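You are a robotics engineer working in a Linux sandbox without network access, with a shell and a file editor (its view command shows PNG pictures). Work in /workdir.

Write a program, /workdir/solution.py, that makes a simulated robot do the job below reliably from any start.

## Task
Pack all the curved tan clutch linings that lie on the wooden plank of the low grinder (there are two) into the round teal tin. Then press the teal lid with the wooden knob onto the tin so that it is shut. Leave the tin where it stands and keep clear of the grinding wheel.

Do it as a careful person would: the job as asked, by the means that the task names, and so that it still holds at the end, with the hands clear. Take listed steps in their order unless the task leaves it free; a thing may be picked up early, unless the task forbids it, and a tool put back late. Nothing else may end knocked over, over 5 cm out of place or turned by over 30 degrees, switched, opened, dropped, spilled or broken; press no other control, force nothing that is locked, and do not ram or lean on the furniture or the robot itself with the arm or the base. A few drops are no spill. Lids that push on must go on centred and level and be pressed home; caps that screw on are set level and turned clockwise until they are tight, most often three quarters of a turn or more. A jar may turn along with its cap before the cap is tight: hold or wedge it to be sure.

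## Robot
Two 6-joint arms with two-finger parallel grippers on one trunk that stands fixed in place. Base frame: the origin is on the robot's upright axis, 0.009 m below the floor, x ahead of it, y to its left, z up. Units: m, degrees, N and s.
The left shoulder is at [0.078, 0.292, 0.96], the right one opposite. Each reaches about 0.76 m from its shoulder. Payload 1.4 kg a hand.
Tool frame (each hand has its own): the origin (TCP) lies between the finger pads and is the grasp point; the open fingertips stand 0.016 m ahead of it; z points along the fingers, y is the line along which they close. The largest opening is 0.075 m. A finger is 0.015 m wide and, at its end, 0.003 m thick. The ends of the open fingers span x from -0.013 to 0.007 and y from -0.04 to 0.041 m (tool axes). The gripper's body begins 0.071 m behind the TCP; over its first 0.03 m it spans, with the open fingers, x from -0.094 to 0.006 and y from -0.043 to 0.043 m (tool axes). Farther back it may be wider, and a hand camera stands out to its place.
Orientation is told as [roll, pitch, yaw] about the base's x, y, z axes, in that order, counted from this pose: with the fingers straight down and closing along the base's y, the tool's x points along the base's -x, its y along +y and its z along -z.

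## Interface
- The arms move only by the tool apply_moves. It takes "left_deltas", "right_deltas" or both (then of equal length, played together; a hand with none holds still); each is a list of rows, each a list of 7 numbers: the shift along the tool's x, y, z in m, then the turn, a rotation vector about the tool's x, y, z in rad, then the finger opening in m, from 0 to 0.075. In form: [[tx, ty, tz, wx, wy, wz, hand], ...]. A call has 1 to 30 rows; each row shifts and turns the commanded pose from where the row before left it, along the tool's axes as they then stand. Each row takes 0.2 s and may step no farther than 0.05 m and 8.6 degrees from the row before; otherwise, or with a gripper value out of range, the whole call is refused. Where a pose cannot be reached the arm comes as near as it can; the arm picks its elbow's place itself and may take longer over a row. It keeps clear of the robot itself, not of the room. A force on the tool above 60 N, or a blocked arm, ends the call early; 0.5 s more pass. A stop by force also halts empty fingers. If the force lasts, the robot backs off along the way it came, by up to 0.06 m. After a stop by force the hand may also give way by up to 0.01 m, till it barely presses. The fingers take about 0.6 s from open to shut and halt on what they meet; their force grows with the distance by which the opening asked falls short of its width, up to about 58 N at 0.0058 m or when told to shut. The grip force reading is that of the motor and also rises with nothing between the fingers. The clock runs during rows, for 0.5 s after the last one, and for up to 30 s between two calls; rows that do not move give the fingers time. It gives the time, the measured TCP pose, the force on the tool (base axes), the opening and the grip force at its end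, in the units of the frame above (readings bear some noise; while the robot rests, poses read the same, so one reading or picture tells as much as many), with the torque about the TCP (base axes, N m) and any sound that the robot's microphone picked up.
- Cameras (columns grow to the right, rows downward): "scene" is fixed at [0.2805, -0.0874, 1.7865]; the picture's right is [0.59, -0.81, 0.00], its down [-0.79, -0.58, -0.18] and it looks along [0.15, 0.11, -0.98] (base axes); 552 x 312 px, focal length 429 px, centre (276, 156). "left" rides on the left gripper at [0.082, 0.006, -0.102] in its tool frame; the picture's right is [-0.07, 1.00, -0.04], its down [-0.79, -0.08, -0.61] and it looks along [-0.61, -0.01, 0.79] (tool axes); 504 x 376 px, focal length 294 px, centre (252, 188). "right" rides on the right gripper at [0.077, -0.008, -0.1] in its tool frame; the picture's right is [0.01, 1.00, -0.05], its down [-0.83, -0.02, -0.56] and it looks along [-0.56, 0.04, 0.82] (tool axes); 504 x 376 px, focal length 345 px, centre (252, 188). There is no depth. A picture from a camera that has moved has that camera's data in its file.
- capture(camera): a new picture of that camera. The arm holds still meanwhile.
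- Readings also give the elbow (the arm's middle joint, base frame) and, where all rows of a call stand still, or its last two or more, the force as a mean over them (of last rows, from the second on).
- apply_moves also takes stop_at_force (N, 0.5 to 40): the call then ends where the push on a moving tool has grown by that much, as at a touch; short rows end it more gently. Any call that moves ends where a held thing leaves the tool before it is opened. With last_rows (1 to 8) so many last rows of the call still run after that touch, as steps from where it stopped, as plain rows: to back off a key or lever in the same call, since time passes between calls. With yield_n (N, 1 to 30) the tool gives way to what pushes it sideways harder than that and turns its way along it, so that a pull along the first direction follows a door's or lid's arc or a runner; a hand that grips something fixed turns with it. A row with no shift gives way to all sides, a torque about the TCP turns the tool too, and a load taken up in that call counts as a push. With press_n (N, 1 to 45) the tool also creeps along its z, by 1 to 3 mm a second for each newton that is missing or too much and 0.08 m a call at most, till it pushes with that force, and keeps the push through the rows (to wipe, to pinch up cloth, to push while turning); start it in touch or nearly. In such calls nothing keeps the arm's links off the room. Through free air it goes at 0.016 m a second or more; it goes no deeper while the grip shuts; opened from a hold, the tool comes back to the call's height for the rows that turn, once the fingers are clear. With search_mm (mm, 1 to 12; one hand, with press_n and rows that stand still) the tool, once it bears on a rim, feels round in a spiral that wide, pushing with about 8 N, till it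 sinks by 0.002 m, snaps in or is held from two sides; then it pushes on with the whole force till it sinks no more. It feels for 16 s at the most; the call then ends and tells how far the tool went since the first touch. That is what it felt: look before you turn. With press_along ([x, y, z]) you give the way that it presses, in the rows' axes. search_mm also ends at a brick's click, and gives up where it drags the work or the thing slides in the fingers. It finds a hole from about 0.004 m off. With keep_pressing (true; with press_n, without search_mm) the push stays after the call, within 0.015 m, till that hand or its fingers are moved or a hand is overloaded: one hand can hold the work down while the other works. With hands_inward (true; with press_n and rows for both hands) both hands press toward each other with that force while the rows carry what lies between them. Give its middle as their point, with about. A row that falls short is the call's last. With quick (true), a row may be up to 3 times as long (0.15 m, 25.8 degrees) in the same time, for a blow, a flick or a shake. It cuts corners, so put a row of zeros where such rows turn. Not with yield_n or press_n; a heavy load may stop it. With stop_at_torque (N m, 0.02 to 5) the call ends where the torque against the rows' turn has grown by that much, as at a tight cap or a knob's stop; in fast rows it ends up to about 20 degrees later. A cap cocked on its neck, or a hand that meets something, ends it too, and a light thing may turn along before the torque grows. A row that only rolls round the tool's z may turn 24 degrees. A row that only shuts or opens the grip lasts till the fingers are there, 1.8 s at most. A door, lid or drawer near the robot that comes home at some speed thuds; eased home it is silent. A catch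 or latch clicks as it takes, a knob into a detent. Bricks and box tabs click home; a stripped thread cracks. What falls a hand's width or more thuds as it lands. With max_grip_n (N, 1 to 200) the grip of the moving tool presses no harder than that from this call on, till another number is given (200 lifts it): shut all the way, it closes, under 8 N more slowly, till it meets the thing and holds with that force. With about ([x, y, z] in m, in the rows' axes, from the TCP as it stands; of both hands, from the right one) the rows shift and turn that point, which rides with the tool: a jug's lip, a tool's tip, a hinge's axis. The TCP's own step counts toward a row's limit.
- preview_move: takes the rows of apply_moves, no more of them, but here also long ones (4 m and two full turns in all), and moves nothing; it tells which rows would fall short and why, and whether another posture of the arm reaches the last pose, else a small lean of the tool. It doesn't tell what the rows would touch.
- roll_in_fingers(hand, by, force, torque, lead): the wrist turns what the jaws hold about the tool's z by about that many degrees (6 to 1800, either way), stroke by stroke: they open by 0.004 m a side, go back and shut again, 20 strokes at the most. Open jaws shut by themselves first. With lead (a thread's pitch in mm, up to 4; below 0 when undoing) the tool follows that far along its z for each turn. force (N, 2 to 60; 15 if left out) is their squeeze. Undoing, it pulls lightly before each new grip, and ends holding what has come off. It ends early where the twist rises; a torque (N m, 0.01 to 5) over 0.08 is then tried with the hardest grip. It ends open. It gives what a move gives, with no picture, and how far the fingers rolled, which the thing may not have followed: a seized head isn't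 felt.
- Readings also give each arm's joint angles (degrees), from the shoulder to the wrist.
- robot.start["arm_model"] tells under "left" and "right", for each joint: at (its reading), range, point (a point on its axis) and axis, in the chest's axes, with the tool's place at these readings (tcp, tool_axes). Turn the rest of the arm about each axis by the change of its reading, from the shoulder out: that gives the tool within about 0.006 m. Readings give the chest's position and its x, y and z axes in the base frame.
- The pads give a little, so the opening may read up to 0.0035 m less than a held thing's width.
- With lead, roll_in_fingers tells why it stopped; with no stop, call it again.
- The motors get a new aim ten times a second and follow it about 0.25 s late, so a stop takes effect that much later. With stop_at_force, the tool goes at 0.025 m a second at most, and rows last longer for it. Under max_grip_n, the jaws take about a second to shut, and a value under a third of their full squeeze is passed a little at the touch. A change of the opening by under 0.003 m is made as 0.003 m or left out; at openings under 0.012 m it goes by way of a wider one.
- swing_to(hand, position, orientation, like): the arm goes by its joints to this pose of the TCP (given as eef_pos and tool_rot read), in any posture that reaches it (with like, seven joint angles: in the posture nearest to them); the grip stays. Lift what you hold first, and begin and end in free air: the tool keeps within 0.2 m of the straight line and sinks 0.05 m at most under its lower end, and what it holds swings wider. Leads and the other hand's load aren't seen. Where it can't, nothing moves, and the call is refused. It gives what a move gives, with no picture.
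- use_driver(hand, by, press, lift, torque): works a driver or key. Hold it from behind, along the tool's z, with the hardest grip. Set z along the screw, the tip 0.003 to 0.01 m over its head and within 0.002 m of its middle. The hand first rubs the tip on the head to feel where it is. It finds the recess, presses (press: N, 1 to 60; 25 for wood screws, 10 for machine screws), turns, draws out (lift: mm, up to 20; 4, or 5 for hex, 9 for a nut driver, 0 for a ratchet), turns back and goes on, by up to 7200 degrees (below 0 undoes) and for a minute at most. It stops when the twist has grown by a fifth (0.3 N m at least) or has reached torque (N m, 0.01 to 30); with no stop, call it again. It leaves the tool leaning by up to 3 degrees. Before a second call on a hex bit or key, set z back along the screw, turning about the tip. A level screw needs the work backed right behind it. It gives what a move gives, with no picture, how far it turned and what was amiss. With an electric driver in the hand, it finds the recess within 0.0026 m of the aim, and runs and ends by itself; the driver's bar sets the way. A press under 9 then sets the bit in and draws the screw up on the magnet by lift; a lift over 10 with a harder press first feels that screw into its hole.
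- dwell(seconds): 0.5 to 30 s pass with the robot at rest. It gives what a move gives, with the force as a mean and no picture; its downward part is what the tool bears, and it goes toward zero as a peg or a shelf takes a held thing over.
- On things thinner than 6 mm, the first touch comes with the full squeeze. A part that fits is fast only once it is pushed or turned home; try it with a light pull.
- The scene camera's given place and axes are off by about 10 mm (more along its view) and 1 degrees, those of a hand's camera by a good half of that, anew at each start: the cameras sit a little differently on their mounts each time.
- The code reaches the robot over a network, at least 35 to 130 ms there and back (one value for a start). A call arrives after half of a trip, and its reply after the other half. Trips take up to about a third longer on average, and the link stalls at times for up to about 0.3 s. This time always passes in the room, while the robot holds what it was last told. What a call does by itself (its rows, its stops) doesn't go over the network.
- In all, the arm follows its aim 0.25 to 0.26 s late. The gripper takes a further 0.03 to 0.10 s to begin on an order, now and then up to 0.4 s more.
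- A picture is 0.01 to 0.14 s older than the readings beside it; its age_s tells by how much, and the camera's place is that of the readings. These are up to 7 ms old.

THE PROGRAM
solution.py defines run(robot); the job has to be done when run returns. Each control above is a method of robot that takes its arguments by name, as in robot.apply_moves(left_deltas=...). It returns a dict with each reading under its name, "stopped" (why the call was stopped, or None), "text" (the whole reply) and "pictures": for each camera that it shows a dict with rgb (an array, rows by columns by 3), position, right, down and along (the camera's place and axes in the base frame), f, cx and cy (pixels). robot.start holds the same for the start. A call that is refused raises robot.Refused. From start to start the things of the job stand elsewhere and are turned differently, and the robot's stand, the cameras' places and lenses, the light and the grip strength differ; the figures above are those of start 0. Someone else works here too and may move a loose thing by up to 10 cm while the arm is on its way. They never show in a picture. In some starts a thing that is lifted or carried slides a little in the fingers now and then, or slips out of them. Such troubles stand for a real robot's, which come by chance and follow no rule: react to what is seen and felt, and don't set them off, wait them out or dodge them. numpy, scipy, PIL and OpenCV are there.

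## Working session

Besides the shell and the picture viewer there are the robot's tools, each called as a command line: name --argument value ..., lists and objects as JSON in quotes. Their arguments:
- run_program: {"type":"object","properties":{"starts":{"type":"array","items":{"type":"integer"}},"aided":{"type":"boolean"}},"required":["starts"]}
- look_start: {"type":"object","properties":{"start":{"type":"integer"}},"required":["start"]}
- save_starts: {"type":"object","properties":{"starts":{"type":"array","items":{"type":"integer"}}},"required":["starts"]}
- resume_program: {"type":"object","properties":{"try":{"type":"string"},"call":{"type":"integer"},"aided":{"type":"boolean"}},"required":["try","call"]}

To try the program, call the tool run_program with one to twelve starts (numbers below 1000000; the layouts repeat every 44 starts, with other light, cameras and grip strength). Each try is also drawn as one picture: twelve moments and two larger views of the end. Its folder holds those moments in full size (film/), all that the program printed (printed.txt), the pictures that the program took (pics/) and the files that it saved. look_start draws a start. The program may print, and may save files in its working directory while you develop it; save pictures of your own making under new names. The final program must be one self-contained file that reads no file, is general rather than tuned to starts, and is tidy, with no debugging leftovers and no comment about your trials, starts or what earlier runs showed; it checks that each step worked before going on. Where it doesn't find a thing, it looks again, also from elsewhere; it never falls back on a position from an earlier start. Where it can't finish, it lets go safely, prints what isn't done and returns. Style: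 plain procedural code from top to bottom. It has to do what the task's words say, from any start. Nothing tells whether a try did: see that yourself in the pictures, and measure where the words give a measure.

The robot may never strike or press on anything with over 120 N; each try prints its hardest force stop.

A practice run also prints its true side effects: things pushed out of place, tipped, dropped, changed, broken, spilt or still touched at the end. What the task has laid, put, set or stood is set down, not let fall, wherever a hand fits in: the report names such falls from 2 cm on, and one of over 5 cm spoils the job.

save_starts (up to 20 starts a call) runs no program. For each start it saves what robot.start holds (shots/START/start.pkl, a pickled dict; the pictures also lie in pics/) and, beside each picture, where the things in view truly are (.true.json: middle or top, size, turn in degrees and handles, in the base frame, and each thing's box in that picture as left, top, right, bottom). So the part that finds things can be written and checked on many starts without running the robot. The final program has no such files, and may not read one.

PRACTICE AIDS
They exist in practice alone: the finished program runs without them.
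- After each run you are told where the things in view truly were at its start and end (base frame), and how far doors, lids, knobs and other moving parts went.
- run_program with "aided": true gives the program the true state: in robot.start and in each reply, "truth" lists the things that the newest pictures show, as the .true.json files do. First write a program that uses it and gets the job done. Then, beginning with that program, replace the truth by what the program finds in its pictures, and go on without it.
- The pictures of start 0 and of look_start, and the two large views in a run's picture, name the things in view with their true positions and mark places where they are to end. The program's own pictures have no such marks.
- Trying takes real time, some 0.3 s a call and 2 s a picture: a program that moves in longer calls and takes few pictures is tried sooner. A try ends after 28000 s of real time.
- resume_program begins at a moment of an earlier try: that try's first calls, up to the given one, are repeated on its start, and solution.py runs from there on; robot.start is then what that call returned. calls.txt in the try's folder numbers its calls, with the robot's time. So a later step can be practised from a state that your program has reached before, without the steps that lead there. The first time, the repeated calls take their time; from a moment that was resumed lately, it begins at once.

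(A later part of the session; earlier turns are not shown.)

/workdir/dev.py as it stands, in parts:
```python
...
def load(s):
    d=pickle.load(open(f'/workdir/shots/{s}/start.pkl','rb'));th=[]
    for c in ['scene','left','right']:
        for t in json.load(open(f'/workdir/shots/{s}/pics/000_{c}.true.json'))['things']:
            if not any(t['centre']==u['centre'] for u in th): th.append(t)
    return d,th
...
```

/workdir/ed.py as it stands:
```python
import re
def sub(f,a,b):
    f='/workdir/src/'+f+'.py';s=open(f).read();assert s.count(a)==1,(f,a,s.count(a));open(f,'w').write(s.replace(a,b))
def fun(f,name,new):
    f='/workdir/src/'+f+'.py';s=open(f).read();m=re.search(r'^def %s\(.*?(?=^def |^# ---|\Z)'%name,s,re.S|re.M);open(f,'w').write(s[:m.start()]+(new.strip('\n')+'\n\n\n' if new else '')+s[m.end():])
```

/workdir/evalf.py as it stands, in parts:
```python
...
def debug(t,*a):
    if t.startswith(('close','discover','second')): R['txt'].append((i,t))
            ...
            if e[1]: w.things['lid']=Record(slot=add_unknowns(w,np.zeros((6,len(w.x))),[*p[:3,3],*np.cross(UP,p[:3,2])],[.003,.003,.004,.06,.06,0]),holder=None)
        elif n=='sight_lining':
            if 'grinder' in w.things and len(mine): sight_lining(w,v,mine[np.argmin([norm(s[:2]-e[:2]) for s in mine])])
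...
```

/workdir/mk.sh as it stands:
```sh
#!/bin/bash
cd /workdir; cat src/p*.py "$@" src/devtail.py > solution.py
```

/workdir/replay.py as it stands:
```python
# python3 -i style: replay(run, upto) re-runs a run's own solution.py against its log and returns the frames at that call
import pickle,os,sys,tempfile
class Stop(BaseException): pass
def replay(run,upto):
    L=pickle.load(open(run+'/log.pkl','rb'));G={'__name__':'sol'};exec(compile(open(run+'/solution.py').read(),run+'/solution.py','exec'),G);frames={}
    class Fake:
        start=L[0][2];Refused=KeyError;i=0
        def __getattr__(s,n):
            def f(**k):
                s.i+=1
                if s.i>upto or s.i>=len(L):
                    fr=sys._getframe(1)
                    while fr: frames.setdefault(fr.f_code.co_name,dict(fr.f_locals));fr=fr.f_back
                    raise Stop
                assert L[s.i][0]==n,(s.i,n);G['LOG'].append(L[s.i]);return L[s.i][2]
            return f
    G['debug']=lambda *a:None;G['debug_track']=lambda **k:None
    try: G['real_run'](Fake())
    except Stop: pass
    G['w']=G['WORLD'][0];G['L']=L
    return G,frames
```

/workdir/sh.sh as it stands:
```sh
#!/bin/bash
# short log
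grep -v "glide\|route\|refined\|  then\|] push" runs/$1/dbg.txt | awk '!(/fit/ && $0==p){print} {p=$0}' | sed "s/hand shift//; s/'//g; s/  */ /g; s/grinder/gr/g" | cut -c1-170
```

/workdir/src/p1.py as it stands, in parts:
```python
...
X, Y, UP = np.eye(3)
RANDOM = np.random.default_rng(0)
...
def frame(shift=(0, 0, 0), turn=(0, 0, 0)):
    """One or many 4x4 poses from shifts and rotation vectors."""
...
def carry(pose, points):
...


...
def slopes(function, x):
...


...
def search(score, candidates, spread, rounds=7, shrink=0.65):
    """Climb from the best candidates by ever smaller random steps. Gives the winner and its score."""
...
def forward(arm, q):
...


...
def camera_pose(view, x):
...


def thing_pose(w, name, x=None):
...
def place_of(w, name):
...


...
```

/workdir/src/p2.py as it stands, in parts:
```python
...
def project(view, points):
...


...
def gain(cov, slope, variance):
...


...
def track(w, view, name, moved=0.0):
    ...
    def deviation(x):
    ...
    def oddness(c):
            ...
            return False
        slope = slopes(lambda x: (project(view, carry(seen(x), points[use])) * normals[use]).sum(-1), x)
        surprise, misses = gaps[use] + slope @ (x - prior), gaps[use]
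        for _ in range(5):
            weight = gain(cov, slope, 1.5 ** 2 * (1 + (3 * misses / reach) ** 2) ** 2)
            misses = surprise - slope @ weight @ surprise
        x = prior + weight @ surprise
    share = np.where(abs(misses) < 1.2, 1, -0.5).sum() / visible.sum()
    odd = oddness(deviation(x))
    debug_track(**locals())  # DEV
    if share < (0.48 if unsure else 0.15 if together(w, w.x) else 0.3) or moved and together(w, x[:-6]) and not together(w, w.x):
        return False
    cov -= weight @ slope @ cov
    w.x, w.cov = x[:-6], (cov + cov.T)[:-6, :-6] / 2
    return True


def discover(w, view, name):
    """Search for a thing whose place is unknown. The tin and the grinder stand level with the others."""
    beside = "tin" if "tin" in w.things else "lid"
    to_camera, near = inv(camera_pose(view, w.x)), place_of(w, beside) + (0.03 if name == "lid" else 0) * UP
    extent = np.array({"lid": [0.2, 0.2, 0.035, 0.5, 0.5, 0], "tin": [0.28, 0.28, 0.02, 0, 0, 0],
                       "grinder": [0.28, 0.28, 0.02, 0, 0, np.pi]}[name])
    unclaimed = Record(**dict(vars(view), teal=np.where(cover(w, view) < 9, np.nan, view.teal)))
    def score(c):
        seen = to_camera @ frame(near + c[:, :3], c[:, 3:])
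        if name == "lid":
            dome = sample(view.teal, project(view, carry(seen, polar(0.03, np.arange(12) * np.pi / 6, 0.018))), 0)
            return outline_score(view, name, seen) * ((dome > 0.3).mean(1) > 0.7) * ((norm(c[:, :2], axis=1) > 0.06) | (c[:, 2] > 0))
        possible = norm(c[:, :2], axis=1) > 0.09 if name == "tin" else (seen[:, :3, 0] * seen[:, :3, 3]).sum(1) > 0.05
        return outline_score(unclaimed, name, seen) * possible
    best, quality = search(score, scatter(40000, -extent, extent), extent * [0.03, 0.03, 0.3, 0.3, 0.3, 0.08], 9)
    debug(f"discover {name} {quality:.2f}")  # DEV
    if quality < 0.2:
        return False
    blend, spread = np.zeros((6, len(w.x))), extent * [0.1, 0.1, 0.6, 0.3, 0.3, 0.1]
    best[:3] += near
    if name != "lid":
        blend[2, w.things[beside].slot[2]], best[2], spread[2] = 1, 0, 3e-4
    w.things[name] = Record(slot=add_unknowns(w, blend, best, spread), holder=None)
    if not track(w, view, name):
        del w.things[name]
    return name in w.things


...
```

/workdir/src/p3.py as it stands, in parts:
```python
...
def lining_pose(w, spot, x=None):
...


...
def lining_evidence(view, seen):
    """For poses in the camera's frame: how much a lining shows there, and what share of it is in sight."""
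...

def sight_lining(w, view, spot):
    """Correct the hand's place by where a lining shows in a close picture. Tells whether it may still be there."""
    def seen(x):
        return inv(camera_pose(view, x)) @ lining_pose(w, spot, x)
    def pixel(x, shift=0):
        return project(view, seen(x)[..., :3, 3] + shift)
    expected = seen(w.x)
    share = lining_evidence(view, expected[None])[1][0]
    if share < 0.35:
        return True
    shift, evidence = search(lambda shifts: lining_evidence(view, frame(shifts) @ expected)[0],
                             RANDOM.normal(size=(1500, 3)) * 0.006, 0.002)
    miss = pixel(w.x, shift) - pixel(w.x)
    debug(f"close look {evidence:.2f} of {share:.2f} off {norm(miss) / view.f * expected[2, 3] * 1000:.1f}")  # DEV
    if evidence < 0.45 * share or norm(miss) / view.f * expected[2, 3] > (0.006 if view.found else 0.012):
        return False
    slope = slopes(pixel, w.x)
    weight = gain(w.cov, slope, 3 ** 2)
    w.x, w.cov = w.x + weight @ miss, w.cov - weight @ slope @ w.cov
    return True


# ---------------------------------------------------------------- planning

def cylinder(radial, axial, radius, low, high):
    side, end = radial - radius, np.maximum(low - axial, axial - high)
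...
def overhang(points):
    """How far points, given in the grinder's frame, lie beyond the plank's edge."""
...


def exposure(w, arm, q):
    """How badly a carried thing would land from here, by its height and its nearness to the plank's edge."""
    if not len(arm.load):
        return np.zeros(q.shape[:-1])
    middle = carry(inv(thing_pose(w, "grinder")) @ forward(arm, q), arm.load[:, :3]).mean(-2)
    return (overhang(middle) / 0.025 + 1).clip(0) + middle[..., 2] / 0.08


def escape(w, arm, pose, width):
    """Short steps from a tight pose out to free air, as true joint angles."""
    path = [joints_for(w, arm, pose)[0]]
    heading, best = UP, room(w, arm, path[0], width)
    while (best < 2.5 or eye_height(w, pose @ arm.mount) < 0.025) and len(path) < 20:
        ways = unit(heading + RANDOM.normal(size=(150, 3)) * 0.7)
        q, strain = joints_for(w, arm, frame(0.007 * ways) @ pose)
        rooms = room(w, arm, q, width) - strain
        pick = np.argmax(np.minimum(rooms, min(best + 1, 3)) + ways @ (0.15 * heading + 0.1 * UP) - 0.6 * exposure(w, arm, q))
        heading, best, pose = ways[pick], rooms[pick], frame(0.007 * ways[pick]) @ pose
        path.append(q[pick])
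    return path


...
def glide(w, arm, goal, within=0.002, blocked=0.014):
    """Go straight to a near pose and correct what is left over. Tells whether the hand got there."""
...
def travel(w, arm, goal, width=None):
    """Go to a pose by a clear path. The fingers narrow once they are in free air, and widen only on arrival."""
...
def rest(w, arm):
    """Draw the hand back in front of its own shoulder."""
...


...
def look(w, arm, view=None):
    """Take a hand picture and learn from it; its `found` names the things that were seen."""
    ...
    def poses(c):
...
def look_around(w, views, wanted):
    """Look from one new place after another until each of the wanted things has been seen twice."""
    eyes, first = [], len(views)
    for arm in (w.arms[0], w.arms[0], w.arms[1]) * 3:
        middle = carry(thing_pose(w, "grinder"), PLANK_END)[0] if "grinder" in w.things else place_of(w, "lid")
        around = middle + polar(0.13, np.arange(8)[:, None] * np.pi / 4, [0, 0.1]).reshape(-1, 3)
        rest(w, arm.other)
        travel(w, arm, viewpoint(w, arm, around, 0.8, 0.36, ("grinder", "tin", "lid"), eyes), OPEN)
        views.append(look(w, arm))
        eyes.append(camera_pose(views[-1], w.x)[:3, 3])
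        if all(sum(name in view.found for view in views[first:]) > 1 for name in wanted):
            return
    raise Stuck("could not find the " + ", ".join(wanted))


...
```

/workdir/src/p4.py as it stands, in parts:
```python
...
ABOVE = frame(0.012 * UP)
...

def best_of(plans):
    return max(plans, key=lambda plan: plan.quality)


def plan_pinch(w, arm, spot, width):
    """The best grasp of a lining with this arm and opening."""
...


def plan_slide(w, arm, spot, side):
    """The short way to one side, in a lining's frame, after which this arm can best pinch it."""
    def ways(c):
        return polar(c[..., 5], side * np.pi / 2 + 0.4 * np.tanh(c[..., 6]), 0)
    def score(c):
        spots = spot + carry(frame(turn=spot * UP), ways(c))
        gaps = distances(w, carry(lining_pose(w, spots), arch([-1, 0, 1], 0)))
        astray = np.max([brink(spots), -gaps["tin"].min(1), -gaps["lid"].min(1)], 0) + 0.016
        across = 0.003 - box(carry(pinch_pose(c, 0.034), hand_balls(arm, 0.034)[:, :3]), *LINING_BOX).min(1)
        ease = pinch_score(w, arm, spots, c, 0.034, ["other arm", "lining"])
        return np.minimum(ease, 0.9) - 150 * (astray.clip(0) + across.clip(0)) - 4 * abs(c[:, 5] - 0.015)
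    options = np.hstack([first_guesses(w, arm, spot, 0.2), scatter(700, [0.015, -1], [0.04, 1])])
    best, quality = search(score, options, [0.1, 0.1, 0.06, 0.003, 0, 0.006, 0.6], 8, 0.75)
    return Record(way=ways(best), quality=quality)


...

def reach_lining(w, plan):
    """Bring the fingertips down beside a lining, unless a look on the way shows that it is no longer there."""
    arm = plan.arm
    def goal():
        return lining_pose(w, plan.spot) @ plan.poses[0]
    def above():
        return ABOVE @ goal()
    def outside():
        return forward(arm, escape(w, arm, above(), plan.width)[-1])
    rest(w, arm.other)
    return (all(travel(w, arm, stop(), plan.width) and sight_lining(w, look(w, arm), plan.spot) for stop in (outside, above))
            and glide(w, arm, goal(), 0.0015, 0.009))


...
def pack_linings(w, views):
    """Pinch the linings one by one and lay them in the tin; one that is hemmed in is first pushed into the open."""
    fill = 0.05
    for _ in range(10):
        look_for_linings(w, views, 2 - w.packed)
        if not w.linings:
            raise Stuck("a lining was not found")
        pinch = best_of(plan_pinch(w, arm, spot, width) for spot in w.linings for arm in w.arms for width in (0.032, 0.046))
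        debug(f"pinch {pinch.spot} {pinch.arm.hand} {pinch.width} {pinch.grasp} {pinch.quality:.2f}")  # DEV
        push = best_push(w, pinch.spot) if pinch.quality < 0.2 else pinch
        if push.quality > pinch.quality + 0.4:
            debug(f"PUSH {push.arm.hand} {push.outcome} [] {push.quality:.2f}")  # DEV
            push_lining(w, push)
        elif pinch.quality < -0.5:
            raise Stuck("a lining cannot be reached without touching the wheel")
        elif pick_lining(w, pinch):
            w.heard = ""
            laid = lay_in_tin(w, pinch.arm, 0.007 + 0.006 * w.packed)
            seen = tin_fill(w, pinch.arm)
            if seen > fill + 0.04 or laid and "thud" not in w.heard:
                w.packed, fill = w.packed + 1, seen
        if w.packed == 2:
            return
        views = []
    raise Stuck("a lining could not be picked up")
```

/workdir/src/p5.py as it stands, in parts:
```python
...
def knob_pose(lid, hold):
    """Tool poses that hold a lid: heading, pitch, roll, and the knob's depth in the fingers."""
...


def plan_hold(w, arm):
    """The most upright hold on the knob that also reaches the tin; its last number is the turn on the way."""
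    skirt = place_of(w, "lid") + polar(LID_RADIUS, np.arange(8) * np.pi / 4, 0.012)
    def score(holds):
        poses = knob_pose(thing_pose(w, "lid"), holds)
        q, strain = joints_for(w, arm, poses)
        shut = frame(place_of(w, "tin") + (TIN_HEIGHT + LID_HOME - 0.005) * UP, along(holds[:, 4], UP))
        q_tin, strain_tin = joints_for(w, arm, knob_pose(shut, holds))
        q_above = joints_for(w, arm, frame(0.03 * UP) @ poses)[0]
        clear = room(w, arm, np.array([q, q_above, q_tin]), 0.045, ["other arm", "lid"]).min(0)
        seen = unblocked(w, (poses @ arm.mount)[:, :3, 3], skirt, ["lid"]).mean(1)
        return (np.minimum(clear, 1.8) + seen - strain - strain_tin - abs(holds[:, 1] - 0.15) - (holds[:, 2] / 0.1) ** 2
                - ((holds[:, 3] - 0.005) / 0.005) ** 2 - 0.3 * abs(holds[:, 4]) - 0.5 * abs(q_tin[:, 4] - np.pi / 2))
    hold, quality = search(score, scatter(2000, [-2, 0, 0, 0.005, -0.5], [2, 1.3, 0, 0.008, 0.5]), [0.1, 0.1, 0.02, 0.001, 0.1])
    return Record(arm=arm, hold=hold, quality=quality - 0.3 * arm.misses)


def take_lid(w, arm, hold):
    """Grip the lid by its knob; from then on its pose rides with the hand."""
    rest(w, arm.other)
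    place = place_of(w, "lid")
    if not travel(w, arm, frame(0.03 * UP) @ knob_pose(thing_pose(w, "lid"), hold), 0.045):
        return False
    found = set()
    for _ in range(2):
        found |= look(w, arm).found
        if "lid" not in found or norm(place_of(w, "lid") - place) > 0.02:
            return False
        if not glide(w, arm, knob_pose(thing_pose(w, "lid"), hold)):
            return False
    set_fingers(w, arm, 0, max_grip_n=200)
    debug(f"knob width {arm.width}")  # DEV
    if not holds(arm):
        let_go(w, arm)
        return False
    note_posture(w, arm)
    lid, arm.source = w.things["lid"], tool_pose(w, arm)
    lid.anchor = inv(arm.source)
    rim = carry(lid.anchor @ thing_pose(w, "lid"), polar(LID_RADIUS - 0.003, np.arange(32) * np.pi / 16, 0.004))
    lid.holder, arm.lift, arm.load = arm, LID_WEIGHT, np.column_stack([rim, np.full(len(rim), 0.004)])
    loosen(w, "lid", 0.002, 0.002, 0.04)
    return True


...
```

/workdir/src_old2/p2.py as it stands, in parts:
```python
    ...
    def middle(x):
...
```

```bash
cd /workdir && cp -r src src_old6 && cat > e1.py <<'EOF'
from ed import *
sub('p2','    if quality < 0.2:\n        return False\n    blend','    if quality < (0.55 if name == "lid" else 0.38):\n        return False\n    blend')
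sub('p2','    odd = oddness(deviation(x))\n','    odd = oddness(deviation(x))  # DEV\n')
fun('p3','sight_lining','''
def sight_lining(w, view, spot):
    """Correct the hand's place by where the linings show in a close picture. Tells whether this one may still be there."""
    def seen(x, spot=spot):
        return inv(camera_pose(view, x)) @ lining_pose(w, spot, x)
    def pixel(x, shift=0):
        return project(view, seen(x)[..., :3, 3] + shift)
    def score(shifts):
        evidence = sum(lining_evidence(view, frame(shifts) @ seen(w.x, each))[0] for each in w.linings)
        return evidence - 0.004 * (shifts @ inv(doubt) * shifts).sum(1)
    if lining_evidence(view, seen(w.x)[None])[1][0] < 0.35:
        return True
    slope = slopes(lambda x: seen(x)[..., :3, 3], w.x)
    doubt = slope @ w.cov @ slope.T + 0.003 ** 2 * np.eye(3)
    shift = search(score, RANDOM.multivariate_normal(np.zeros(3), 3 * doubt, 2500), 0.002)[0]
    (evidence,), (share,) = lining_evidence(view, frame([shift]) @ seen(w.x))
    miss, slope = pixel(w.x, shift) - pixel(w.x), slopes(pixel, w.x)
    spread = slope @ w.cov @ slope.T + (0.002 * view.f / seen(w.x)[2, 3]) ** 2 * np.eye(2)
    debug(f"close look {evidence:.2f} of {share:.2f} off {norm(miss) / view.f * seen(w.x)[2, 3] * 1000:.1f} odd {np.sqrt(miss @ inv(spread) @ miss):.1f}")  # DEV
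    if evidence < 0.45 * max(share, 0.3) or miss @ inv(spread) @ miss > 3.3 ** 2:
        return False
    weight = gain(w.cov, slope, 3 ** 2)
    w.x, w.cov = w.x + weight @ miss, w.cov - weight @ slope @ w.cov
    return True
''')
sub('p3','def escape(w, arm, pose, width):','def escape(w, arm, pose, width, ample=2.5):')
sub('p3','while (best < 2.5 or','while (best < ample or')
sub('p3','min(best + 1, 3))','min(best + 1, ample + 0.5))')
fun('p4','reach_lining','''
def reach_lining(w, plan):
    """Bring the fingertips down beside a lining in stages, unless a look on the way shows that it is no longer there."""
    arm = plan.arm
    rest(w, arm.other)
    for ample in (6, 2.5, 0):
        stop = ABOVE @ lining_pose(w, plan.spot) @ plan.poses[0]
        if ample:
            stop = forward(arm, escape(w, arm, stop, plan.width, ample)[-1])
        if not (travel(w, arm, stop, plan.width) and sight_lining(w, look(w, arm), plan.spot)):
            return False
    return glide(w, arm, lining_pose(w, plan.spot) @ plan.poses[0], 0.0015, 0.009)
''')
fun('p4','best_of','''
def best_of(plans):
    """The best plan; an arm counts for less after each miss."""
    return max(plans, key=lambda plan: plan.quality - 0.25 * plan.arm.misses)
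''')
sub('p4','return Record(way=ways(best), quality=quality)','return Record(arm=arm, way=ways(best), quality=quality)')
sub('p5','quality=quality - 0.3 * arm.misses)','quality=quality)')
sub('p4','''        pinch = best_of(plan_pinch(w, arm, spot, width) for spot in w.linings for arm in w.arms for width in (0.032, 0.046))
''','''        pinches = [best_of(plan_pinch(w, arm, spot, width) for arm in w.arms for width in (0.032, 0.046)) for spot in w.linings]
        pinch = max(pinches, key=lambda plan: min(plan.quality, 0.5) + norm(plan.spot[:2]))
''')
sub('p4','''                w.packed, fill = w.packed + 1, seen
        if w.packed''','''                w.packed, fill = w.packed + 1, seen
                pinch.arm.misses = pinch.arm.other.misses = 0
        else:
            pinch.arm.misses += 1
        if w.packed''')
sub('p5','''    place = place_of(w, "lid")
    if not travel(w, arm, frame(0.03 * UP) @ knob_pose(thing_pose(w, "lid"), hold), 0.045):
        return False
    found = set()
''','''    def goal(height=0.0):
        return frame(height * UP) @ knob_pose(thing_pose(w, "lid"), hold)
    if not travel(w, arm, forward(arm, escape(w, arm, goal(0.03), 0.045, 5)[-1]), 0.045):
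        return False
    found, place = look(w, arm).found, place_of(w, "lid")
    if not travel(w, arm, goal(0.03)):
        return False
''')
sub('p5','if not glide(w, arm, knob_pose(thing_pose(w, "lid"), hold)):','if not glide(w, arm, goal()):')
sub('p5','''    rest(w, arm.other)
    def goal(height=0.0):
        return frame(height * UP) @ knob_pose(thing_pose(w, "lid"), hold)
''','''    def goal(height=0.0):
        return frame(height * UP) @ knob_pose(thing_pose(w, "lid"), hold)
    rest(w, arm.other)
''')
EOF
python3 e1.py && cat t40.py && ./sh.sh 036_start4580 | tail -32 && cat runs/036_start4580/printed.txt | tail -20
```

```text
import sys,numpy as np
from replay import replay
c=int(sys.argv[2]);G,F=replay('runs/'+sys.argv[1],c-1);globals().update({k:v for k,v in G.items() if k[0]!='_'})
np.set_printoptions(precision=0,suppress=True,linewidth=200)
arm=F['send']['arm'];Gi=inv(thing_pose(w,'grinder'));f=F['follow']
P=forward(arm,in_steps(arm,f['path'],f['paces']));print('tin',carry(Gi,place_of(w,'tin'))*1000)
for i,p in enumerate(P):
    B=carry(p,arm.load[:,:3]);print(i,carry(Gi,B).mean(0)*1000,'zspan',np.ptp(B[:,2]).round(3),{k:int((v-arm.load[:,3]).min()*1000) for k,v in distances(w,B).items()})
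r=L[c][2];p=forward(arm,inverse(arm,read_pose(r,arm.hand))[0]+joint_error(w,arm,arm.q));print('stopped at',carry(Gi@p,arm.load[:,:3]).mean(0)*1000);print([l for l in r['text'].splitlines() if not l.startswith(('right','chest'))])
[100 t=213] look left [gr, tin] [-0.2 -0.3 0.8] gr:0.97/30/0.17 tin:0.70/64/0.20 rim:0.96/40/0.21
[102 t=216] look left [gr, tin] [0.3 0.6 0.4] gr:0.90/31/0.20 tin:0.73/64/0.18 rim:1.00/40/0.40
[105 t=222] look right [lid, tin] [0.5 1.6 0.8] tin:0.66/64/0.30 lid:0.27/66/0.17
[108 t=230] look left [gr, tin] [ 2. 0.1 -0.2] gr:0.95/40/0.21 tin:0.71/62/0.22 lid:0.33/61/0.25
[110 t=232] look left [gr, tin] [ 0.6 -2.7 1.3] gr:0.90/40/0.16 tin:0.75/64/0.22 lid:0.28/51/0.34
[113 t=240] look right [lid, tin] [0.2 0.7 1.5] tin:0.70/27/0.17 lid:0.23/66/0.91
[113 t=240] fit [ -5.6 -5.8 -18.1] tilt [-25.8 -20.8]
[113 t=240] hold right [ 0.6726 0.6296 -0.0044 0.0054 -0.1667] 0.51
[115 t=249] look right [tin] [0.3 0.8 0.7] tin:0.57/22/0.45
[119 t=264] look left [gr, lid, tin] [0.4 1.2 1.9] gr:1.00/33/0.16 tin:0.85/63/0.25 lid:0.40/20/0.96
[119 t=264] fit [ 2.9 5.2 -37.2] tilt [-20.9 -23.7]
[119 t=264] hold right [ 0.8432 0.6333 -0.0045 0.0054 -0.3114] -2.29
[122 t=279] look right [tin] [-1.5 1.2 0.4] tin:0.47/39/0.50
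[126 t=294] look left [gr, lid, tin] [0.1 0.2 0.6] gr:0.93/29/0.19 tin:0.83/62/0.20 lid:0.24/21/0.57
[126 t=294] fit [ 3. 5.1 -37.3] tilt [-20.9 -23.3]
[126 t=294] hold left [-0.6529 0.8081 -0.0146 0.0055 0.0886] -2.49
[128 t=300] look left [tin] [ 1.5 0. -0.3] tin:0.68/46/0.26
[132 t=311] look right [tin] [ 0.1 -0.6 0.1] tin:0.78/56/0.30 lid:0.00/41/1.29
[135 t=318] look left [gr, lid, tin] [ 0.4 0.3 -0.3] gr:0.93/40/0.19 tin:0.69/58/0.20 lid:0.40/26/0.40
[137 t=321] look left [gr, tin] [-0.1 -1.2 -0. ] gr:0.89/31/0.19 tin:0.75/58/0.19
[140 t=327] look right [tin] [ 0.7 -1.3 0. ] tin:0.65/50/0.27
[143 t=333] look left [gr, lid, tin] [ 0. 0.5 -0.2] gr:0.91/32/0.23 tin:0.69/51/0.19 lid:0.38/32/0.57
[143 t=333] fit [ 2.9 4.9 -37.3] tilt [-21. -22.6]
[143 t=333] hold right [ 0.8128 0.6328 -0.0059 0.0055 -0.2491] -2.56
[146 t=345] look right [tin] [ 0.1 -0. -0.3] tin:0.49/39/0.43
[150 t=359] look left [gr, tin] [0.2 0.7 1.3] gr:0.97/40/0.20 tin:0.83/63/0.19
[152 t=363] look left [gr, lid, tin] [-0.3 0.2 -0.9] gr:0.94/40/0.20 tin:0.76/56/0.21 lid:0.39/28/0.58
[154 t=365] look left [gr, tin] [-0. -1.8 0.1] gr:0.95/21/0.16 tin:0.77/56/0.21
[157 t=372] look right [tin] [ 0.1 -0.2 0. ] tin:0.60/46/0.21
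[160 t=380] look left [gr, lid, tin] [-0.2 0.2 -0.5] gr:0.93/28/0.22 tin:0.66/44/0.19 lid:0.52/30/0.50
[160 t=380] fit [ 2.9 4.7 -37.3] tilt [-21.1 -22.2]
[161 t=383] end real 488 s
Not done: the lid did not go home. 2 of 2 linings are packed and the tin is not shut.
```

```bash
cd /workdir && ./sh.sh 036_start4580 | grep -n -B6 -A6 "knob width" | head -40; cat t41.py
```

```text
51-[74 t=156] BLOCKED [ -6.2 3. -13.5]
52-[78 t=168] look right [lid, tin] [1.8 0.7 0.9] tin:0.93/62/0.22 lid:0.89/28/0.25 rim:0.35/39/0.79
53-[78 t=168] fit [111.7 29.1 -50.1] tilt [0. 0.]
54-[78 t=168] hold left [-0.4474 1.1119 -0.0228 0.0083 -0.1195] -0.46
55-[81 t=178] look left [lid] [-0.1 0.5 -0.3] lid:0.55/48/0.50
56-[86 t=183] look left [lid, tin] [-1. -1.1 -0.8] tin:0.70/23/0.48 lid:0.60/42/0.36
57:[88 t=185] knob width 0.0202
58-[90 t=192] HEARD thud, thud
59-[90 t=192] STOPPED stopped in row 7 (left hand): the held thing left the tool; the commanded pose is now the measured one []
60-[97 t=205] look right [tin] [1.1 1.6 1.9] tin:0.82/64/0.28 lid:0.19/61/0.86 rim:0.64/40/0.60
61-[100 t=213] look left [gr, tin] [-0.2 -0.3 0.8] gr:0.97/30/0.17 tin:0.70/64/0.20 rim:0.96/40/0.21
62-[102 t=216] look left [gr, tin] [0.3 0.6 0.4] gr:0.90/31/0.20 tin:0.73/64/0.18 rim:1.00/40/0.40
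63-[105 t=222] look right [lid, tin] [0.5 1.6 0.8] tin:0.66/64/0.30 lid:0.27/66/0.17
from dev import *
def stats(w,arm,p,width):
    if p is None: return 'None'
    q=in_steps(arm,np.array(p),0.005);P=forward(arm,q);r=room(w,arm,q,width);s=f"len {norm(np.diff(P[:,:3,3],axis=0),axis=1).sum()*1000:4.0f} room {r.min():4.1f}/{r[len(r)//3:2*len(r)//3+1].min():4.1f}"
    if len(arm.load):
        m=carry(inv(thing_pose(w,'grinder'))@P,arm.load[:,:3]).mean(-2);s+=f" zmax {m[:,2].max()*1000:3.0f} over {overhang(m).max()*1000:4.0f}"
    return s
for f in sorted(glob.glob('routes/*.pkl'))[int(sys.argv[1])::2]:
    for i,b,h,goal,width,p in pickle.load(open(f,'rb')):
        w=pickle.loads(b);arm=w.arms[h=='right'];t=time.time();n=route(w,arm,goal,width);t=time.time()-t
        if len(arm.load) or t>1: print(f[7:-4],i,h[0],len(arm.load),'| old',stats(w,arm,p,width),'| new',stats(w,arm,n,width),f'{t:.0f}s')
```

```bash
cd /workdir && cat > e2.py <<'EOF'
from ed import *
sub('p3','''    middle = carry(inv(thing_pose(w, "grinder")) @ forward(arm, q), arm.load[:, :3]).mean(-2)
    return (overhang(middle) / 0.025 + 1).clip(0) + middle[..., 2] / 0.08''','''    load = carry(inv(thing_pose(w, "grinder")) @ forward(arm, q), arm.load[:, :3])
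    return (overhang(load).max(-1) / 0.025 + 0.5).clip(0) + load[..., 2].mean(-1) / 0.08''')
EOF
python3 e2.py && ./mk.sh && export OMP_NUM_THREADS=1 && (python3 t41.py 0 > o0.txt & python3 t41.py 1 > o1.txt; wait; cat o0.txt o1.txt | grep " 32 " | cut -c1-150 | head -20)
```

```text
031_start141 87 l 32 | old len  355 room  2.3/ 4.7 zmax 178 over    2 | new len  203 room  2.2/ 3.5 zmax 107 over  -43 3s
031_start150 82 l 32 | old len  281 room  2.5/ 3.5 zmax 134 over  -24 | new len  196 room  2.1/ 3.2 zmax 110 over  -44 2s
031_start154 99 l 32 | old len  264 room  2.5/ 3.6 zmax 101 over   -2 | new len  191 room  2.1/ 3.8 zmax 101 over  -46 2s
031_start165 88 l 32 | old len  298 room  2.4/ 6.1 zmax 154 over  -12 | new len  202 room  2.1/ 3.2 zmax 114 over  -41 2s
032_start4400 86 l 32 | old len  319 room  2.1/ 2.8 zmax  77 over   22 | new len  193 room  2.1/ 3.1 zmax 110 over  -40 2s
032_start4490 32 r 0 | old len  212 room  2.1/ 2.1 | new len  198 room  3.1/ 3.8 3s
032_start4490 70 l 32 | old len  229 room  2.3/ 4.3 zmax 105 over  -29 | new len  201 room  2.2/ 3.4 zmax 106 over  -43 3s
032_start4580 63 l 32 | old len  350 room  2.3/ 4.7 zmax 164 over    8 | new len  200 room  2.1/ 2.3 zmax 107 over  -41 3s
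032_start4670 67 l 32 | old len  221 room  2.1/ 4.0 zmax 103 over  -41 | new len  203 room  2.0/ 3.1 zmax 107 over  -43 3s
032_start4760 75 l 32 | old len  362 room  2.1/ 4.2 zmax 169 over   21 | new len  198 room  2.0/ 3.1 zmax 102 over  -42 2s
031_start142 79 l 32 | old len  205 room  2.6/ 3.7 zmax 109 over  -38 | new len  197 room  2.2/ 4.2 zmax 111 over  -48 3s
031_start152 101 l 32 | old len  308 room  2.0/ 5.4 zmax 135 over    3 | new len  204 room  2.0/ 3.3 zmax 103 over  -43 3s
031_start155 84 l 32 | old len  253 room  2.3/ 3.5 zmax 144 over  -42 | new len  194 room  2.0/ 2.9 zmax 105 over  -41 2s
031_start167 70 r 32 | old len  478 room  1.2/ 2.5 zmax 215 over   47 | new len  298 room  1.2/ 1.9 zmax 111 over  -35 3s
032_start4445 73 l 32 | old len  356 room  2.3/ 3.7 zmax  77 over   56 | new len  211 room  2.2/ 3.4 zmax 111 over  -41 3s
032_start4535 73 l 32 | old len  291 room  1.7/ 3.5 zmax 141 over  -23 | new len  207 room  1.7/ 2.3 zmax 108 over  -41 2s
032_start4625 66 l 32 | old len  204 room  2.6/ 4.4 zmax 115 over  -43 | new len  189 room  2.1/ 4.0 zmax 110 over  -43 3s
032_start4715 69 l 32 | old len  267 room  2.3/ 4.4 zmax 117 over   -6 | new len  202 room  2.0/ 3.3 zmax 112 over  -41 2s
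032_start4895 32 r 0 | old len   94 room  2.4/ 3.4 | new len  159 room  2.4/ 4.8 3s
032_start4895 71 l 32 | old len  367 room  2.6/ 5.8 zmax 136 over   50 | new len  195 room  2.1/ 4.1 zmax 108 over  -45 2s
```

run_program --starts '[4580,5165,5255,6065,4805,4850,5210,5300,5390,5435,5885,5975]'

```text
start 4580: the program ran to its end; ended at 191 s after 103 calls; force stops 0; side effects: none; picture: runs/039_start4580/film.png
truly, at the start (base frame, m): clutch lining middle [0.535, -0.154, 0.554], turned 105.0 degrees; packing tin middle [0.558, -0.04, 0.573], turned -96.0 degrees; clutch lining middle [0.48, -0.071, 0.554], turned -86.0 degrees; low grinder wheel middle [0.685, -0.331, 0.673], turned to -0.0 degrees (shut 0.0, open 360.0); lid middle [0.671, -0.012, 0.57], turned -96.0 degrees
truly, at the end (base frame, m): packing tin middle [0.561, -0.039, 0.573], turned -97.0 degrees; low grinder wheel middle [0.685, -0.331, 0.673], turned to -0.0 degrees (shut 0.0, open 360.0); low grinder switch middle [0.637, -0.367, 0.585], turned to -12.0 degrees (shut -12.0, open 12.0)
truly, parts that move: low grinder wheel turns from 0 (shut) to 360 (open) degrees: -0 at the start, -0 to -0 on the way, -0 at the end; low grinder switch turns from -12 (shut) to 12 (open) degrees: -12 at the start, -12 to -12 on the way, -12 at the end; fan rotor turns from 0 (shut) to 360 (open) degrees: 0 at the start, 0 to 0 on the way, 0 at the end
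Both linings are in the tin and its lid is pressed home.

start 5165: the program ran to its end; ended at 261 s after 107 calls; force stops 0; side effects: plank lining on the floor; picture: runs/039_start5165/film.png
truly, at the start (base frame, m): clutch lining middle [0.542, -0.133, 0.549], turned -84.0 degrees; packing tin middle [0.553, -0.027, 0.567], turned -91.0 degrees; clutch lining middle [0.481, -0.069, 0.549], turned -84.0 degrees; low grinder wheel middle [0.703, -0.306, 0.667], turned to -0.0 degrees (shut 0.0, open 360.0)
truly, at the end (base frame, m): 
truly, parts that move: low grinder wheel turns from 0 (shut) to 360 (open) degrees: -0 at the start, -0 to -0 on the way, -0 at the end; low grinder switch turns from -12 (shut) to 12 (open) degrees: -12 at the start, -12 to -12 on the way, -12 at the end
Not done: a lining was not found. 1 of 2 linings are packed and the tin is not shut.

start 5255: the program ran to its end; ended at 229 s after 112 calls; force stops 0; side effects: none; picture: runs/039_start5255/film.png
truly, at the start (base frame, m): clutch lining middle [0.509, -0.06, 0.553], turned -40.0 degrees; packing tin middle [0.486, 0.039, 0.571], turned -89.0 degrees; clutch lining middle [0.418, 0.003, 0.553], turned -67.0 degrees; lid middle [0.596, 0.08, 0.568], turned -89.0 degrees; low grinder wheel middle [0.646, -0.235, 0.672], turned to -0.0 degrees (shut 0.0, open 360.0); low grinder switch middle [0.602, -0.277, 0.584], turned to -12.0 degrees (shut -12.0, open 12.0)
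truly, at the end (base frame, m): packing tin middle [0.486, 0.04, 0.571], turned -89.0 degrees; low grinder wheel middle [0.646, -0.235, 0.672], turned to -0.0 degrees (shut 0.0, open 360.0); low grinder switch middle [0.602, -0.277, 0.584], turned to -12.0 degrees (shut -12.0, open 12.0); lid middle [0.486, 0.04, 0.604], turned -91.0 degrees; fan rotor middle [0.147, -0.444, 0.532], turned to 0.0 degrees (shut 0.0, open 360.0)
truly, parts that move: low grinder wheel turns from 0 (shut) to 360 (open) degrees: -0 at the start, -0 to -0 on the way, -0 at the end; low grinder switch turns from -12 (shut) to 12 (open) degrees: -12 at the start, -12 to -12 on the way, -12 at the end; fan rotor turns from 0 (shut) to 360 (open) degrees: 0 at the start, 0 to 0 on the way, 0 at the end
Both linings are in the tin and its lid is pressed home.

start 6065: the program ran to its end; ended at 227 s after 122 calls; force stops 0; side effects: none; picture: runs/039_start6065/film.png
truly, at the start (base frame, m): clutch lining middle [0.532, -0.097, 0.553], turned -173.0 degrees; packing tin middle [0.531, 0.005, 0.572], turned -95.0 degrees; clutch lining middle [0.469, -0.039, 0.553], turned -70.0 degrees; low grinder wheel middle [0.663, -0.284, 0.672], turned to -0.0 degrees (shut 0.0, open 360.0); low grinder switch middle [0.615, -0.32, 0.584], turned to -12.0 degrees (shut -12.0, open 12.0); lid middle [0.644, 0.035, 0.568], turned -95.0 degrees
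truly, at the end (base frame, m): packing tin middle [0.531, 0.005, 0.572], turned -95.0 degrees; low grinder wheel middle [0.663, -0.284, 0.672], turned to -0.0 degrees (shut 0.0, open 360.0); low grinder switch middle [0.615, -0.32, 0.584], turned to -12.0 degrees (shut -12.0, open 12.0); fan rotor middle [0.145, -0.442, 0.532], turned to 0.0 degrees (shut 0.0, open 360.0); lid middle [0.531, 0.005, 0.605], turned -101.0 degrees
truly, parts that move: low grinder wheel turns from 0 (shut) to 360 (open) degrees: -0 at the start, -0 to -0 on the way, -0 at the end; low grinder switch turns from -12 (shut) to 12 (open) degrees: -12 at the start, -12 to -12 on the way, -12 at the end; fan rotor turns from 0 (shut) to 360 (open) degrees: 0 at the start, 0 to 0 on the way, 0 at the end
Both linings are in the tin and its lid is pressed home.

start 4805: the program ran to its end; ended at 257 s after 135 calls; force stops 0; side effects: none; picture: runs/039_start4805/film.png
truly, at the start (base frame, m): clutch lining middle [0.585, -0.033, 0.551], turned -87.0 degrees; packing tin middle [0.562, 0.062, 0.569], turned -88.0 degrees; clutch lining middle [0.504, 0.005, 0.551], turned -75.0 degrees; lid middle [0.67, 0.107, 0.566], turned -88.0 degrees; low grinder wheel middle [0.729, -0.207, 0.67], turned to -0.0 degrees (shut 0.0, open 360.0)
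truly, at the end (base frame, m): packing tin middle [0.561, 0.063, 0.569], turned -88.0 degrees; fan rotor middle [0.235, -0.429, 0.53], turned to 0.0 degrees (shut 0.0, open 360.0); lid middle [0.561, 0.063, 0.602], turned -89.0 degrees
truly, parts that move: low grinder wheel turns from 0 (shut) to 360 (open) degrees: -0 at the start, -0 to -0 on the way, -0 at the end; fan rotor turns from 0 (shut) to 360 (open) degrees: 0 at the start, 0 to 0 on the way, 0 at the end; low grinder switch turns from -12 (shut) to 12 (open) degrees: -12 at the start, -12 to -12 on the way, -12 at the end
Both linings are in the tin and its lid is pressed home.

start 4850: the program ran to its end; ended at 219 s after 116 calls; force stops 0; side effects: none; picture: runs/039_start4850/film.png
truly, at the start (base frame, m): clutch lining middle [0.518, -0.16, 0.551], turned 89.0 degrees; packing tin middle [0.536, -0.047, 0.569], turned -97.0 degrees; clutch lining middle [0.472, -0.096, 0.551], turned -76.0 degrees; low grinder wheel middle [0.658, -0.339, 0.669], turned to -0.0 degrees (shut 0.0, open 360.0); low grinder switch middle [0.609, -0.375, 0.582], turned to -12.0 degrees (shut -12.0, open 12.0); lid middle [0.65, -0.02, 0.566], turned -97.0 degrees
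truly, at the end (base frame, m): packing tin middle [0.54, -0.05, 0.569], turned -97.0 degrees; low grinder wheel middle [0.658, -0.339, 0.669], turned to -0.0 degrees (shut 0.0, open 360.0); low grinder switch middle [0.609, -0.375, 0.582], turned to -12.0 degrees (shut -12.0, open 12.0); lid middle [0.54, -0.05, 0.602], turned -97.0 degrees; fan rotor middle [0.135, -0.48, 0.529], turned to 0.0 degrees (shut 0.0, open 360.0)
truly, parts that move: low grinder wheel turns from 0 (shut) to 360 (open) degrees: -0 at the start, -0 to -0 on the way, -0 at the end; low grinder switch turns from -12 (shut) to 12 (open) degrees: -12 at the start, -12 to -12 on the way, -12 at the end; fan rotor turns from 0 (shut) to 360 (open) degrees: 0 at the start, 0 to 0 on the way, 0 at the end
Both linings are in the tin and its lid is pressed home.

start 5210: the program ran to its end; ended at 219 s after 117 calls; force stops 0; side effects: none; picture: runs/039_start5210/film.png
truly, at the start (base frame, m): clutch lining middle [0.541, -0.161, 0.55], turned -92.0 degrees; packing tin middle [0.545, -0.05, 0.569], turned -95.0 degrees; clutch lining middle [0.479, -0.085, 0.55], turned -75.0 degrees; low grinder wheel middle [0.677, -0.338, 0.669], turned to -0.0 degrees (shut 0.0, open 360.0); lid middle [0.657, -0.019, 0.566], turned -95.0 degrees; low grinder switch middle [0.63, -0.375, 0.581], turned to -12.0 degrees (shut -12.0, open 12.0)
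truly, at the end (base frame, m): packing tin middle [0.546, -0.049, 0.569], turned -95.0 degrees; low grinder wheel middle [0.677, -0.338, 0.669], turned to -0.0 degrees (shut 0.0, open 360.0); low grinder switch middle [0.63, -0.375, 0.581], turned to -12.0 degrees (shut -12.0, open 12.0); lid middle [0.546, -0.049, 0.602], turned -95.0 degrees
truly, parts that move: low grinder wheel turns from 0 (shut) to 360 (open) degrees: -0 at the start, -0 to -0 on the way, -0 at the end; low grinder switch turns from -12 (shut) to 12 (open) degrees: -12 at the start, -12 to -12 on the way, -12 at the end; fan rotor turns from 0 (shut) to 360 (open) degrees: 0 at the start, 0 to 0 on the way, 0 at the end
Both linings are in the tin and its lid is pressed home.

start 5300: the program ran to its end; ended at 255 s after 133 calls; force stops 0; side effects: none; picture: runs/039_start5300/film.png
truly, at the start (base frame, m): clutch lining middle [0.576, -0.1, 0.564], turned 74.0 degrees; packing tin middle [0.553, 0.002, 0.583], turned -89.0 degrees; clutch lining middle [0.486, -0.033, 0.564], turned -72.0 degrees; low grinder wheel middle [0.716, -0.27, 0.683], turned to -0.0 degrees (shut 0.0, open 360.0); low grinder switch middle [0.672, -0.312, 0.595], turned to -12.0 degrees (shut -12.0, open 12.0); lid middle [0.662, 0.044, 0.579], turned -89.0 degrees
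truly, at the end (base frame, m): packing tin middle [0.553, 0.002, 0.583], turned -89.0 degrees; fan rotor middle [0.218, -0.484, 0.543], turned to 0.0 degrees (shut 0.0, open 360.0); low grinder wheel middle [0.716, -0.27, 0.683], turned to -0.0 degrees (shut 0.0, open 360.0); low grinder switch middle [0.672, -0.312, 0.595], turned to -12.0 degrees (shut -12.0, open 12.0)
truly, parts that move: low grinder wheel turns from 0 (shut) to 360 (open) degrees: -0 at the start, -0 to -0 on the way, -0 at the end; low grinder switch turns from -12 (shut) to 12 (open) degrees: -12 at the start, -12 to -12 on the way, -12 at the end; fan rotor turns from 0 (shut) to 360 (open) degrees: 0 at the start, 0 to 0 on the way, 0 at the end
Both linings are in the tin and its lid is pressed home.

start 5390: the program ran to its end; ended at 5 s after 5 calls; force stops 0; side effects: none; picture: runs/039_start5390/film.png
truly, at the start (base frame, m): clutch lining middle [0.552, -0.123, 0.555], turned 81.0 degrees; packing tin middle [0.536, -0.016, 0.573], turned -91.0 degrees; clutch lining middle [0.473, -0.064, 0.555], turned -76.0 degrees; low grinder wheel middle [0.687, -0.294, 0.673], turned to -0.0 degrees (shut 0.0, open 360.0); lid middle [0.646, 0.022, 0.57], turned -91.0 degrees
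truly, at the end (base frame, m): clutch lining middle [0.552, -0.123, 0.555], turned 81.0 degrees; packing tin middle [0.536, -0.016, 0.573], turned -91.0 degrees; clutch lining middle [0.473, -0.064, 0.555], turned -76.0 degrees; low grinder wheel middle [0.687, -0.294, 0.673], turned to -0.0 degrees (shut 0.0, open 360.0); low grinder switch middle [0.643, -0.334, 0.585], turned to -12.0 degrees (shut -12.0, open 12.0); fan rotor middle [0.182, -0.488, 0.533], turned to 0.0 degrees (shut 0.0, open 360.0)
truly, parts that move: low grinder wheel turns from 0 (shut) to 360 (open) degrees: -0 at the start, -0 to -0 on the way, -0 at the end; fan rotor turns from 0 (shut) to 360 (open) degrees: 0 at the start, 0 to 0 on the way, 0 at the end; low grinder switch turns from -12 (shut) to 12 (open) degrees: -12 at the start, -12 to -12 on the way, -12 at the end
Not done: the lid was not found. 0 of 2 linings are packed and the tin is not shut.

start 5435: the program ran to its end; ended at 230 s after 120 calls; force stops 0; side effects: none; picture: runs/039_start5435/film.png
truly, at the start (base frame, m): clutch lining middle [0.503, -0.111, 0.557], turned -46.0 degrees; packing tin middle [0.49, -0.018, 0.576], turned -92.0 degrees; clutch lining middle [0.426, -0.071, 0.557], turned -82.0 degrees; low grinder wheel middle [0.638, -0.299, 0.676], turned to -0.0 degrees (shut 0.0, open 360.0); low grinder switch middle [0.592, -0.338, 0.588], turned to -12.0 degrees (shut -12.0, open 12.0); lid middle [0.601, 0.019, 0.573], turned -92.0 degrees
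truly, at the end (base frame, m): packing tin middle [0.489, -0.018, 0.576], turned -92.0 degrees; low grinder wheel middle [0.638, -0.299, 0.676], turned to -0.0 degrees (shut 0.0, open 360.0); low grinder switch middle [0.592, -0.338, 0.588], turned to -12.0 degrees (shut -12.0, open 12.0); lid middle [0.489, -0.018, 0.609], turned -92.0 degrees
truly, parts that move: low grinder wheel turns from 0 (shut) to 360 (open) degrees: -0 at the start, -0 to -0 on the way, -0 at the end; low grinder switch turns from -12 (shut) to 12 (open) degrees: -12 at the start, -12 to -12 on the way, -12 at the end; fan rotor turns from 0 (shut) to 360 (open) degrees: 0 at the start, 0 to 0 on the way, 0 at the end
Both linings are in the tin and its lid is pressed home.

start 5885: the program ran to its end; ended at 264 s after 138 calls; force stops 0; side effects: none; picture: runs/039_start5885/film.png
truly, at the start (base frame, m): clutch lining middle [0.523, -0.086, 0.55], turned 104.0 degrees; packing tin middle [0.509, 0.031, 0.569], turned -87.0 degrees; clutch lining middle [0.445, -0.007, 0.55], turned -69.0 degrees; low grinder wheel middle [0.68, -0.237, 0.669], turned to -0.0 degrees (shut 0.0, open 360.0); low grinder switch middle [0.638, -0.28, 0.581], turned to -12.0 degrees (shut -12.0, open 12.0); lid middle [0.617, 0.076, 0.565], turned -87.0 degrees
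truly, at the end (base frame, m): packing tin middle [0.509, 0.032, 0.569], turned -88.0 degrees; low grinder wheel middle [0.68, -0.237, 0.669], turned to -0.0 degrees (shut 0.0, open 360.0); low grinder switch middle [0.638, -0.28, 0.581], turned to -12.0 degrees (shut -12.0, open 12.0); fan rotor middle [0.189, -0.465, 0.529], turned to 0.0 degrees (shut 0.0, open 360.0); lid middle [0.509, 0.032, 0.602], turned -87.0 degrees
truly, parts that move: low grinder wheel turns from 0 (shut) to 360 (open) degrees: -0 at the start, -0 to -0 on the way, -0 at the end; low grinder switch turns from -12 (shut) to 12 (open) degrees: -12 at the start, -12 to -12 on the way, -12 at the end; fan rotor turns from 0 (shut) to 360 (open) degrees: 0 at the start, 0 to 0 on the way, 0 at the end
Both linings are in the tin and its lid is pressed home.

start 5975: the program ran to its end; ended at 240 s after 123 calls; force stops 0; side effects: none; picture: runs/039_start5975/film.png
truly, at the start (base frame, m): clutch lining middle [0.461, -0.162, 0.562], turned -85.0 degrees; packing tin middle [0.47, -0.053, 0.58], turned -95.0 degrees; clutch lining middle [0.4, -0.086, 0.562], turned -74.0 degrees; low grinder wheel middle [0.602, -0.341, 0.68], turned to -0.0 degrees (shut 0.0, open 360.0); low grinder switch middle [0.555, -0.378, 0.592], turned to -12.0 degrees (shut -12.0, open 12.0); lid middle [0.583, -0.022, 0.577], turned -95.0 degrees
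truly, at the end (base frame, m): packing tin middle [0.468, -0.056, 0.58], turned -95.0 degrees; low grinder wheel middle [0.602, -0.341, 0.68], turned to -0.0 degrees (shut 0.0, open 360.0); low grinder switch middle [0.555, -0.378, 0.592], turned to -12.0 degrees (shut -12.0, open 12.0); lid middle [0.468, -0.056, 0.613], turned -108.0 degrees
truly, parts that move: low grinder wheel turns from 0 (shut) to 360 (open) degrees: -0 at the start, -0 to -0 on the way, -0 at the end; low grinder switch turns from -12 (shut) to 12 (open) degrees: -12 at the start, -12 to -12 on the way, -12 at the end
Both linings are in the tin and its lid is pressed home.
```

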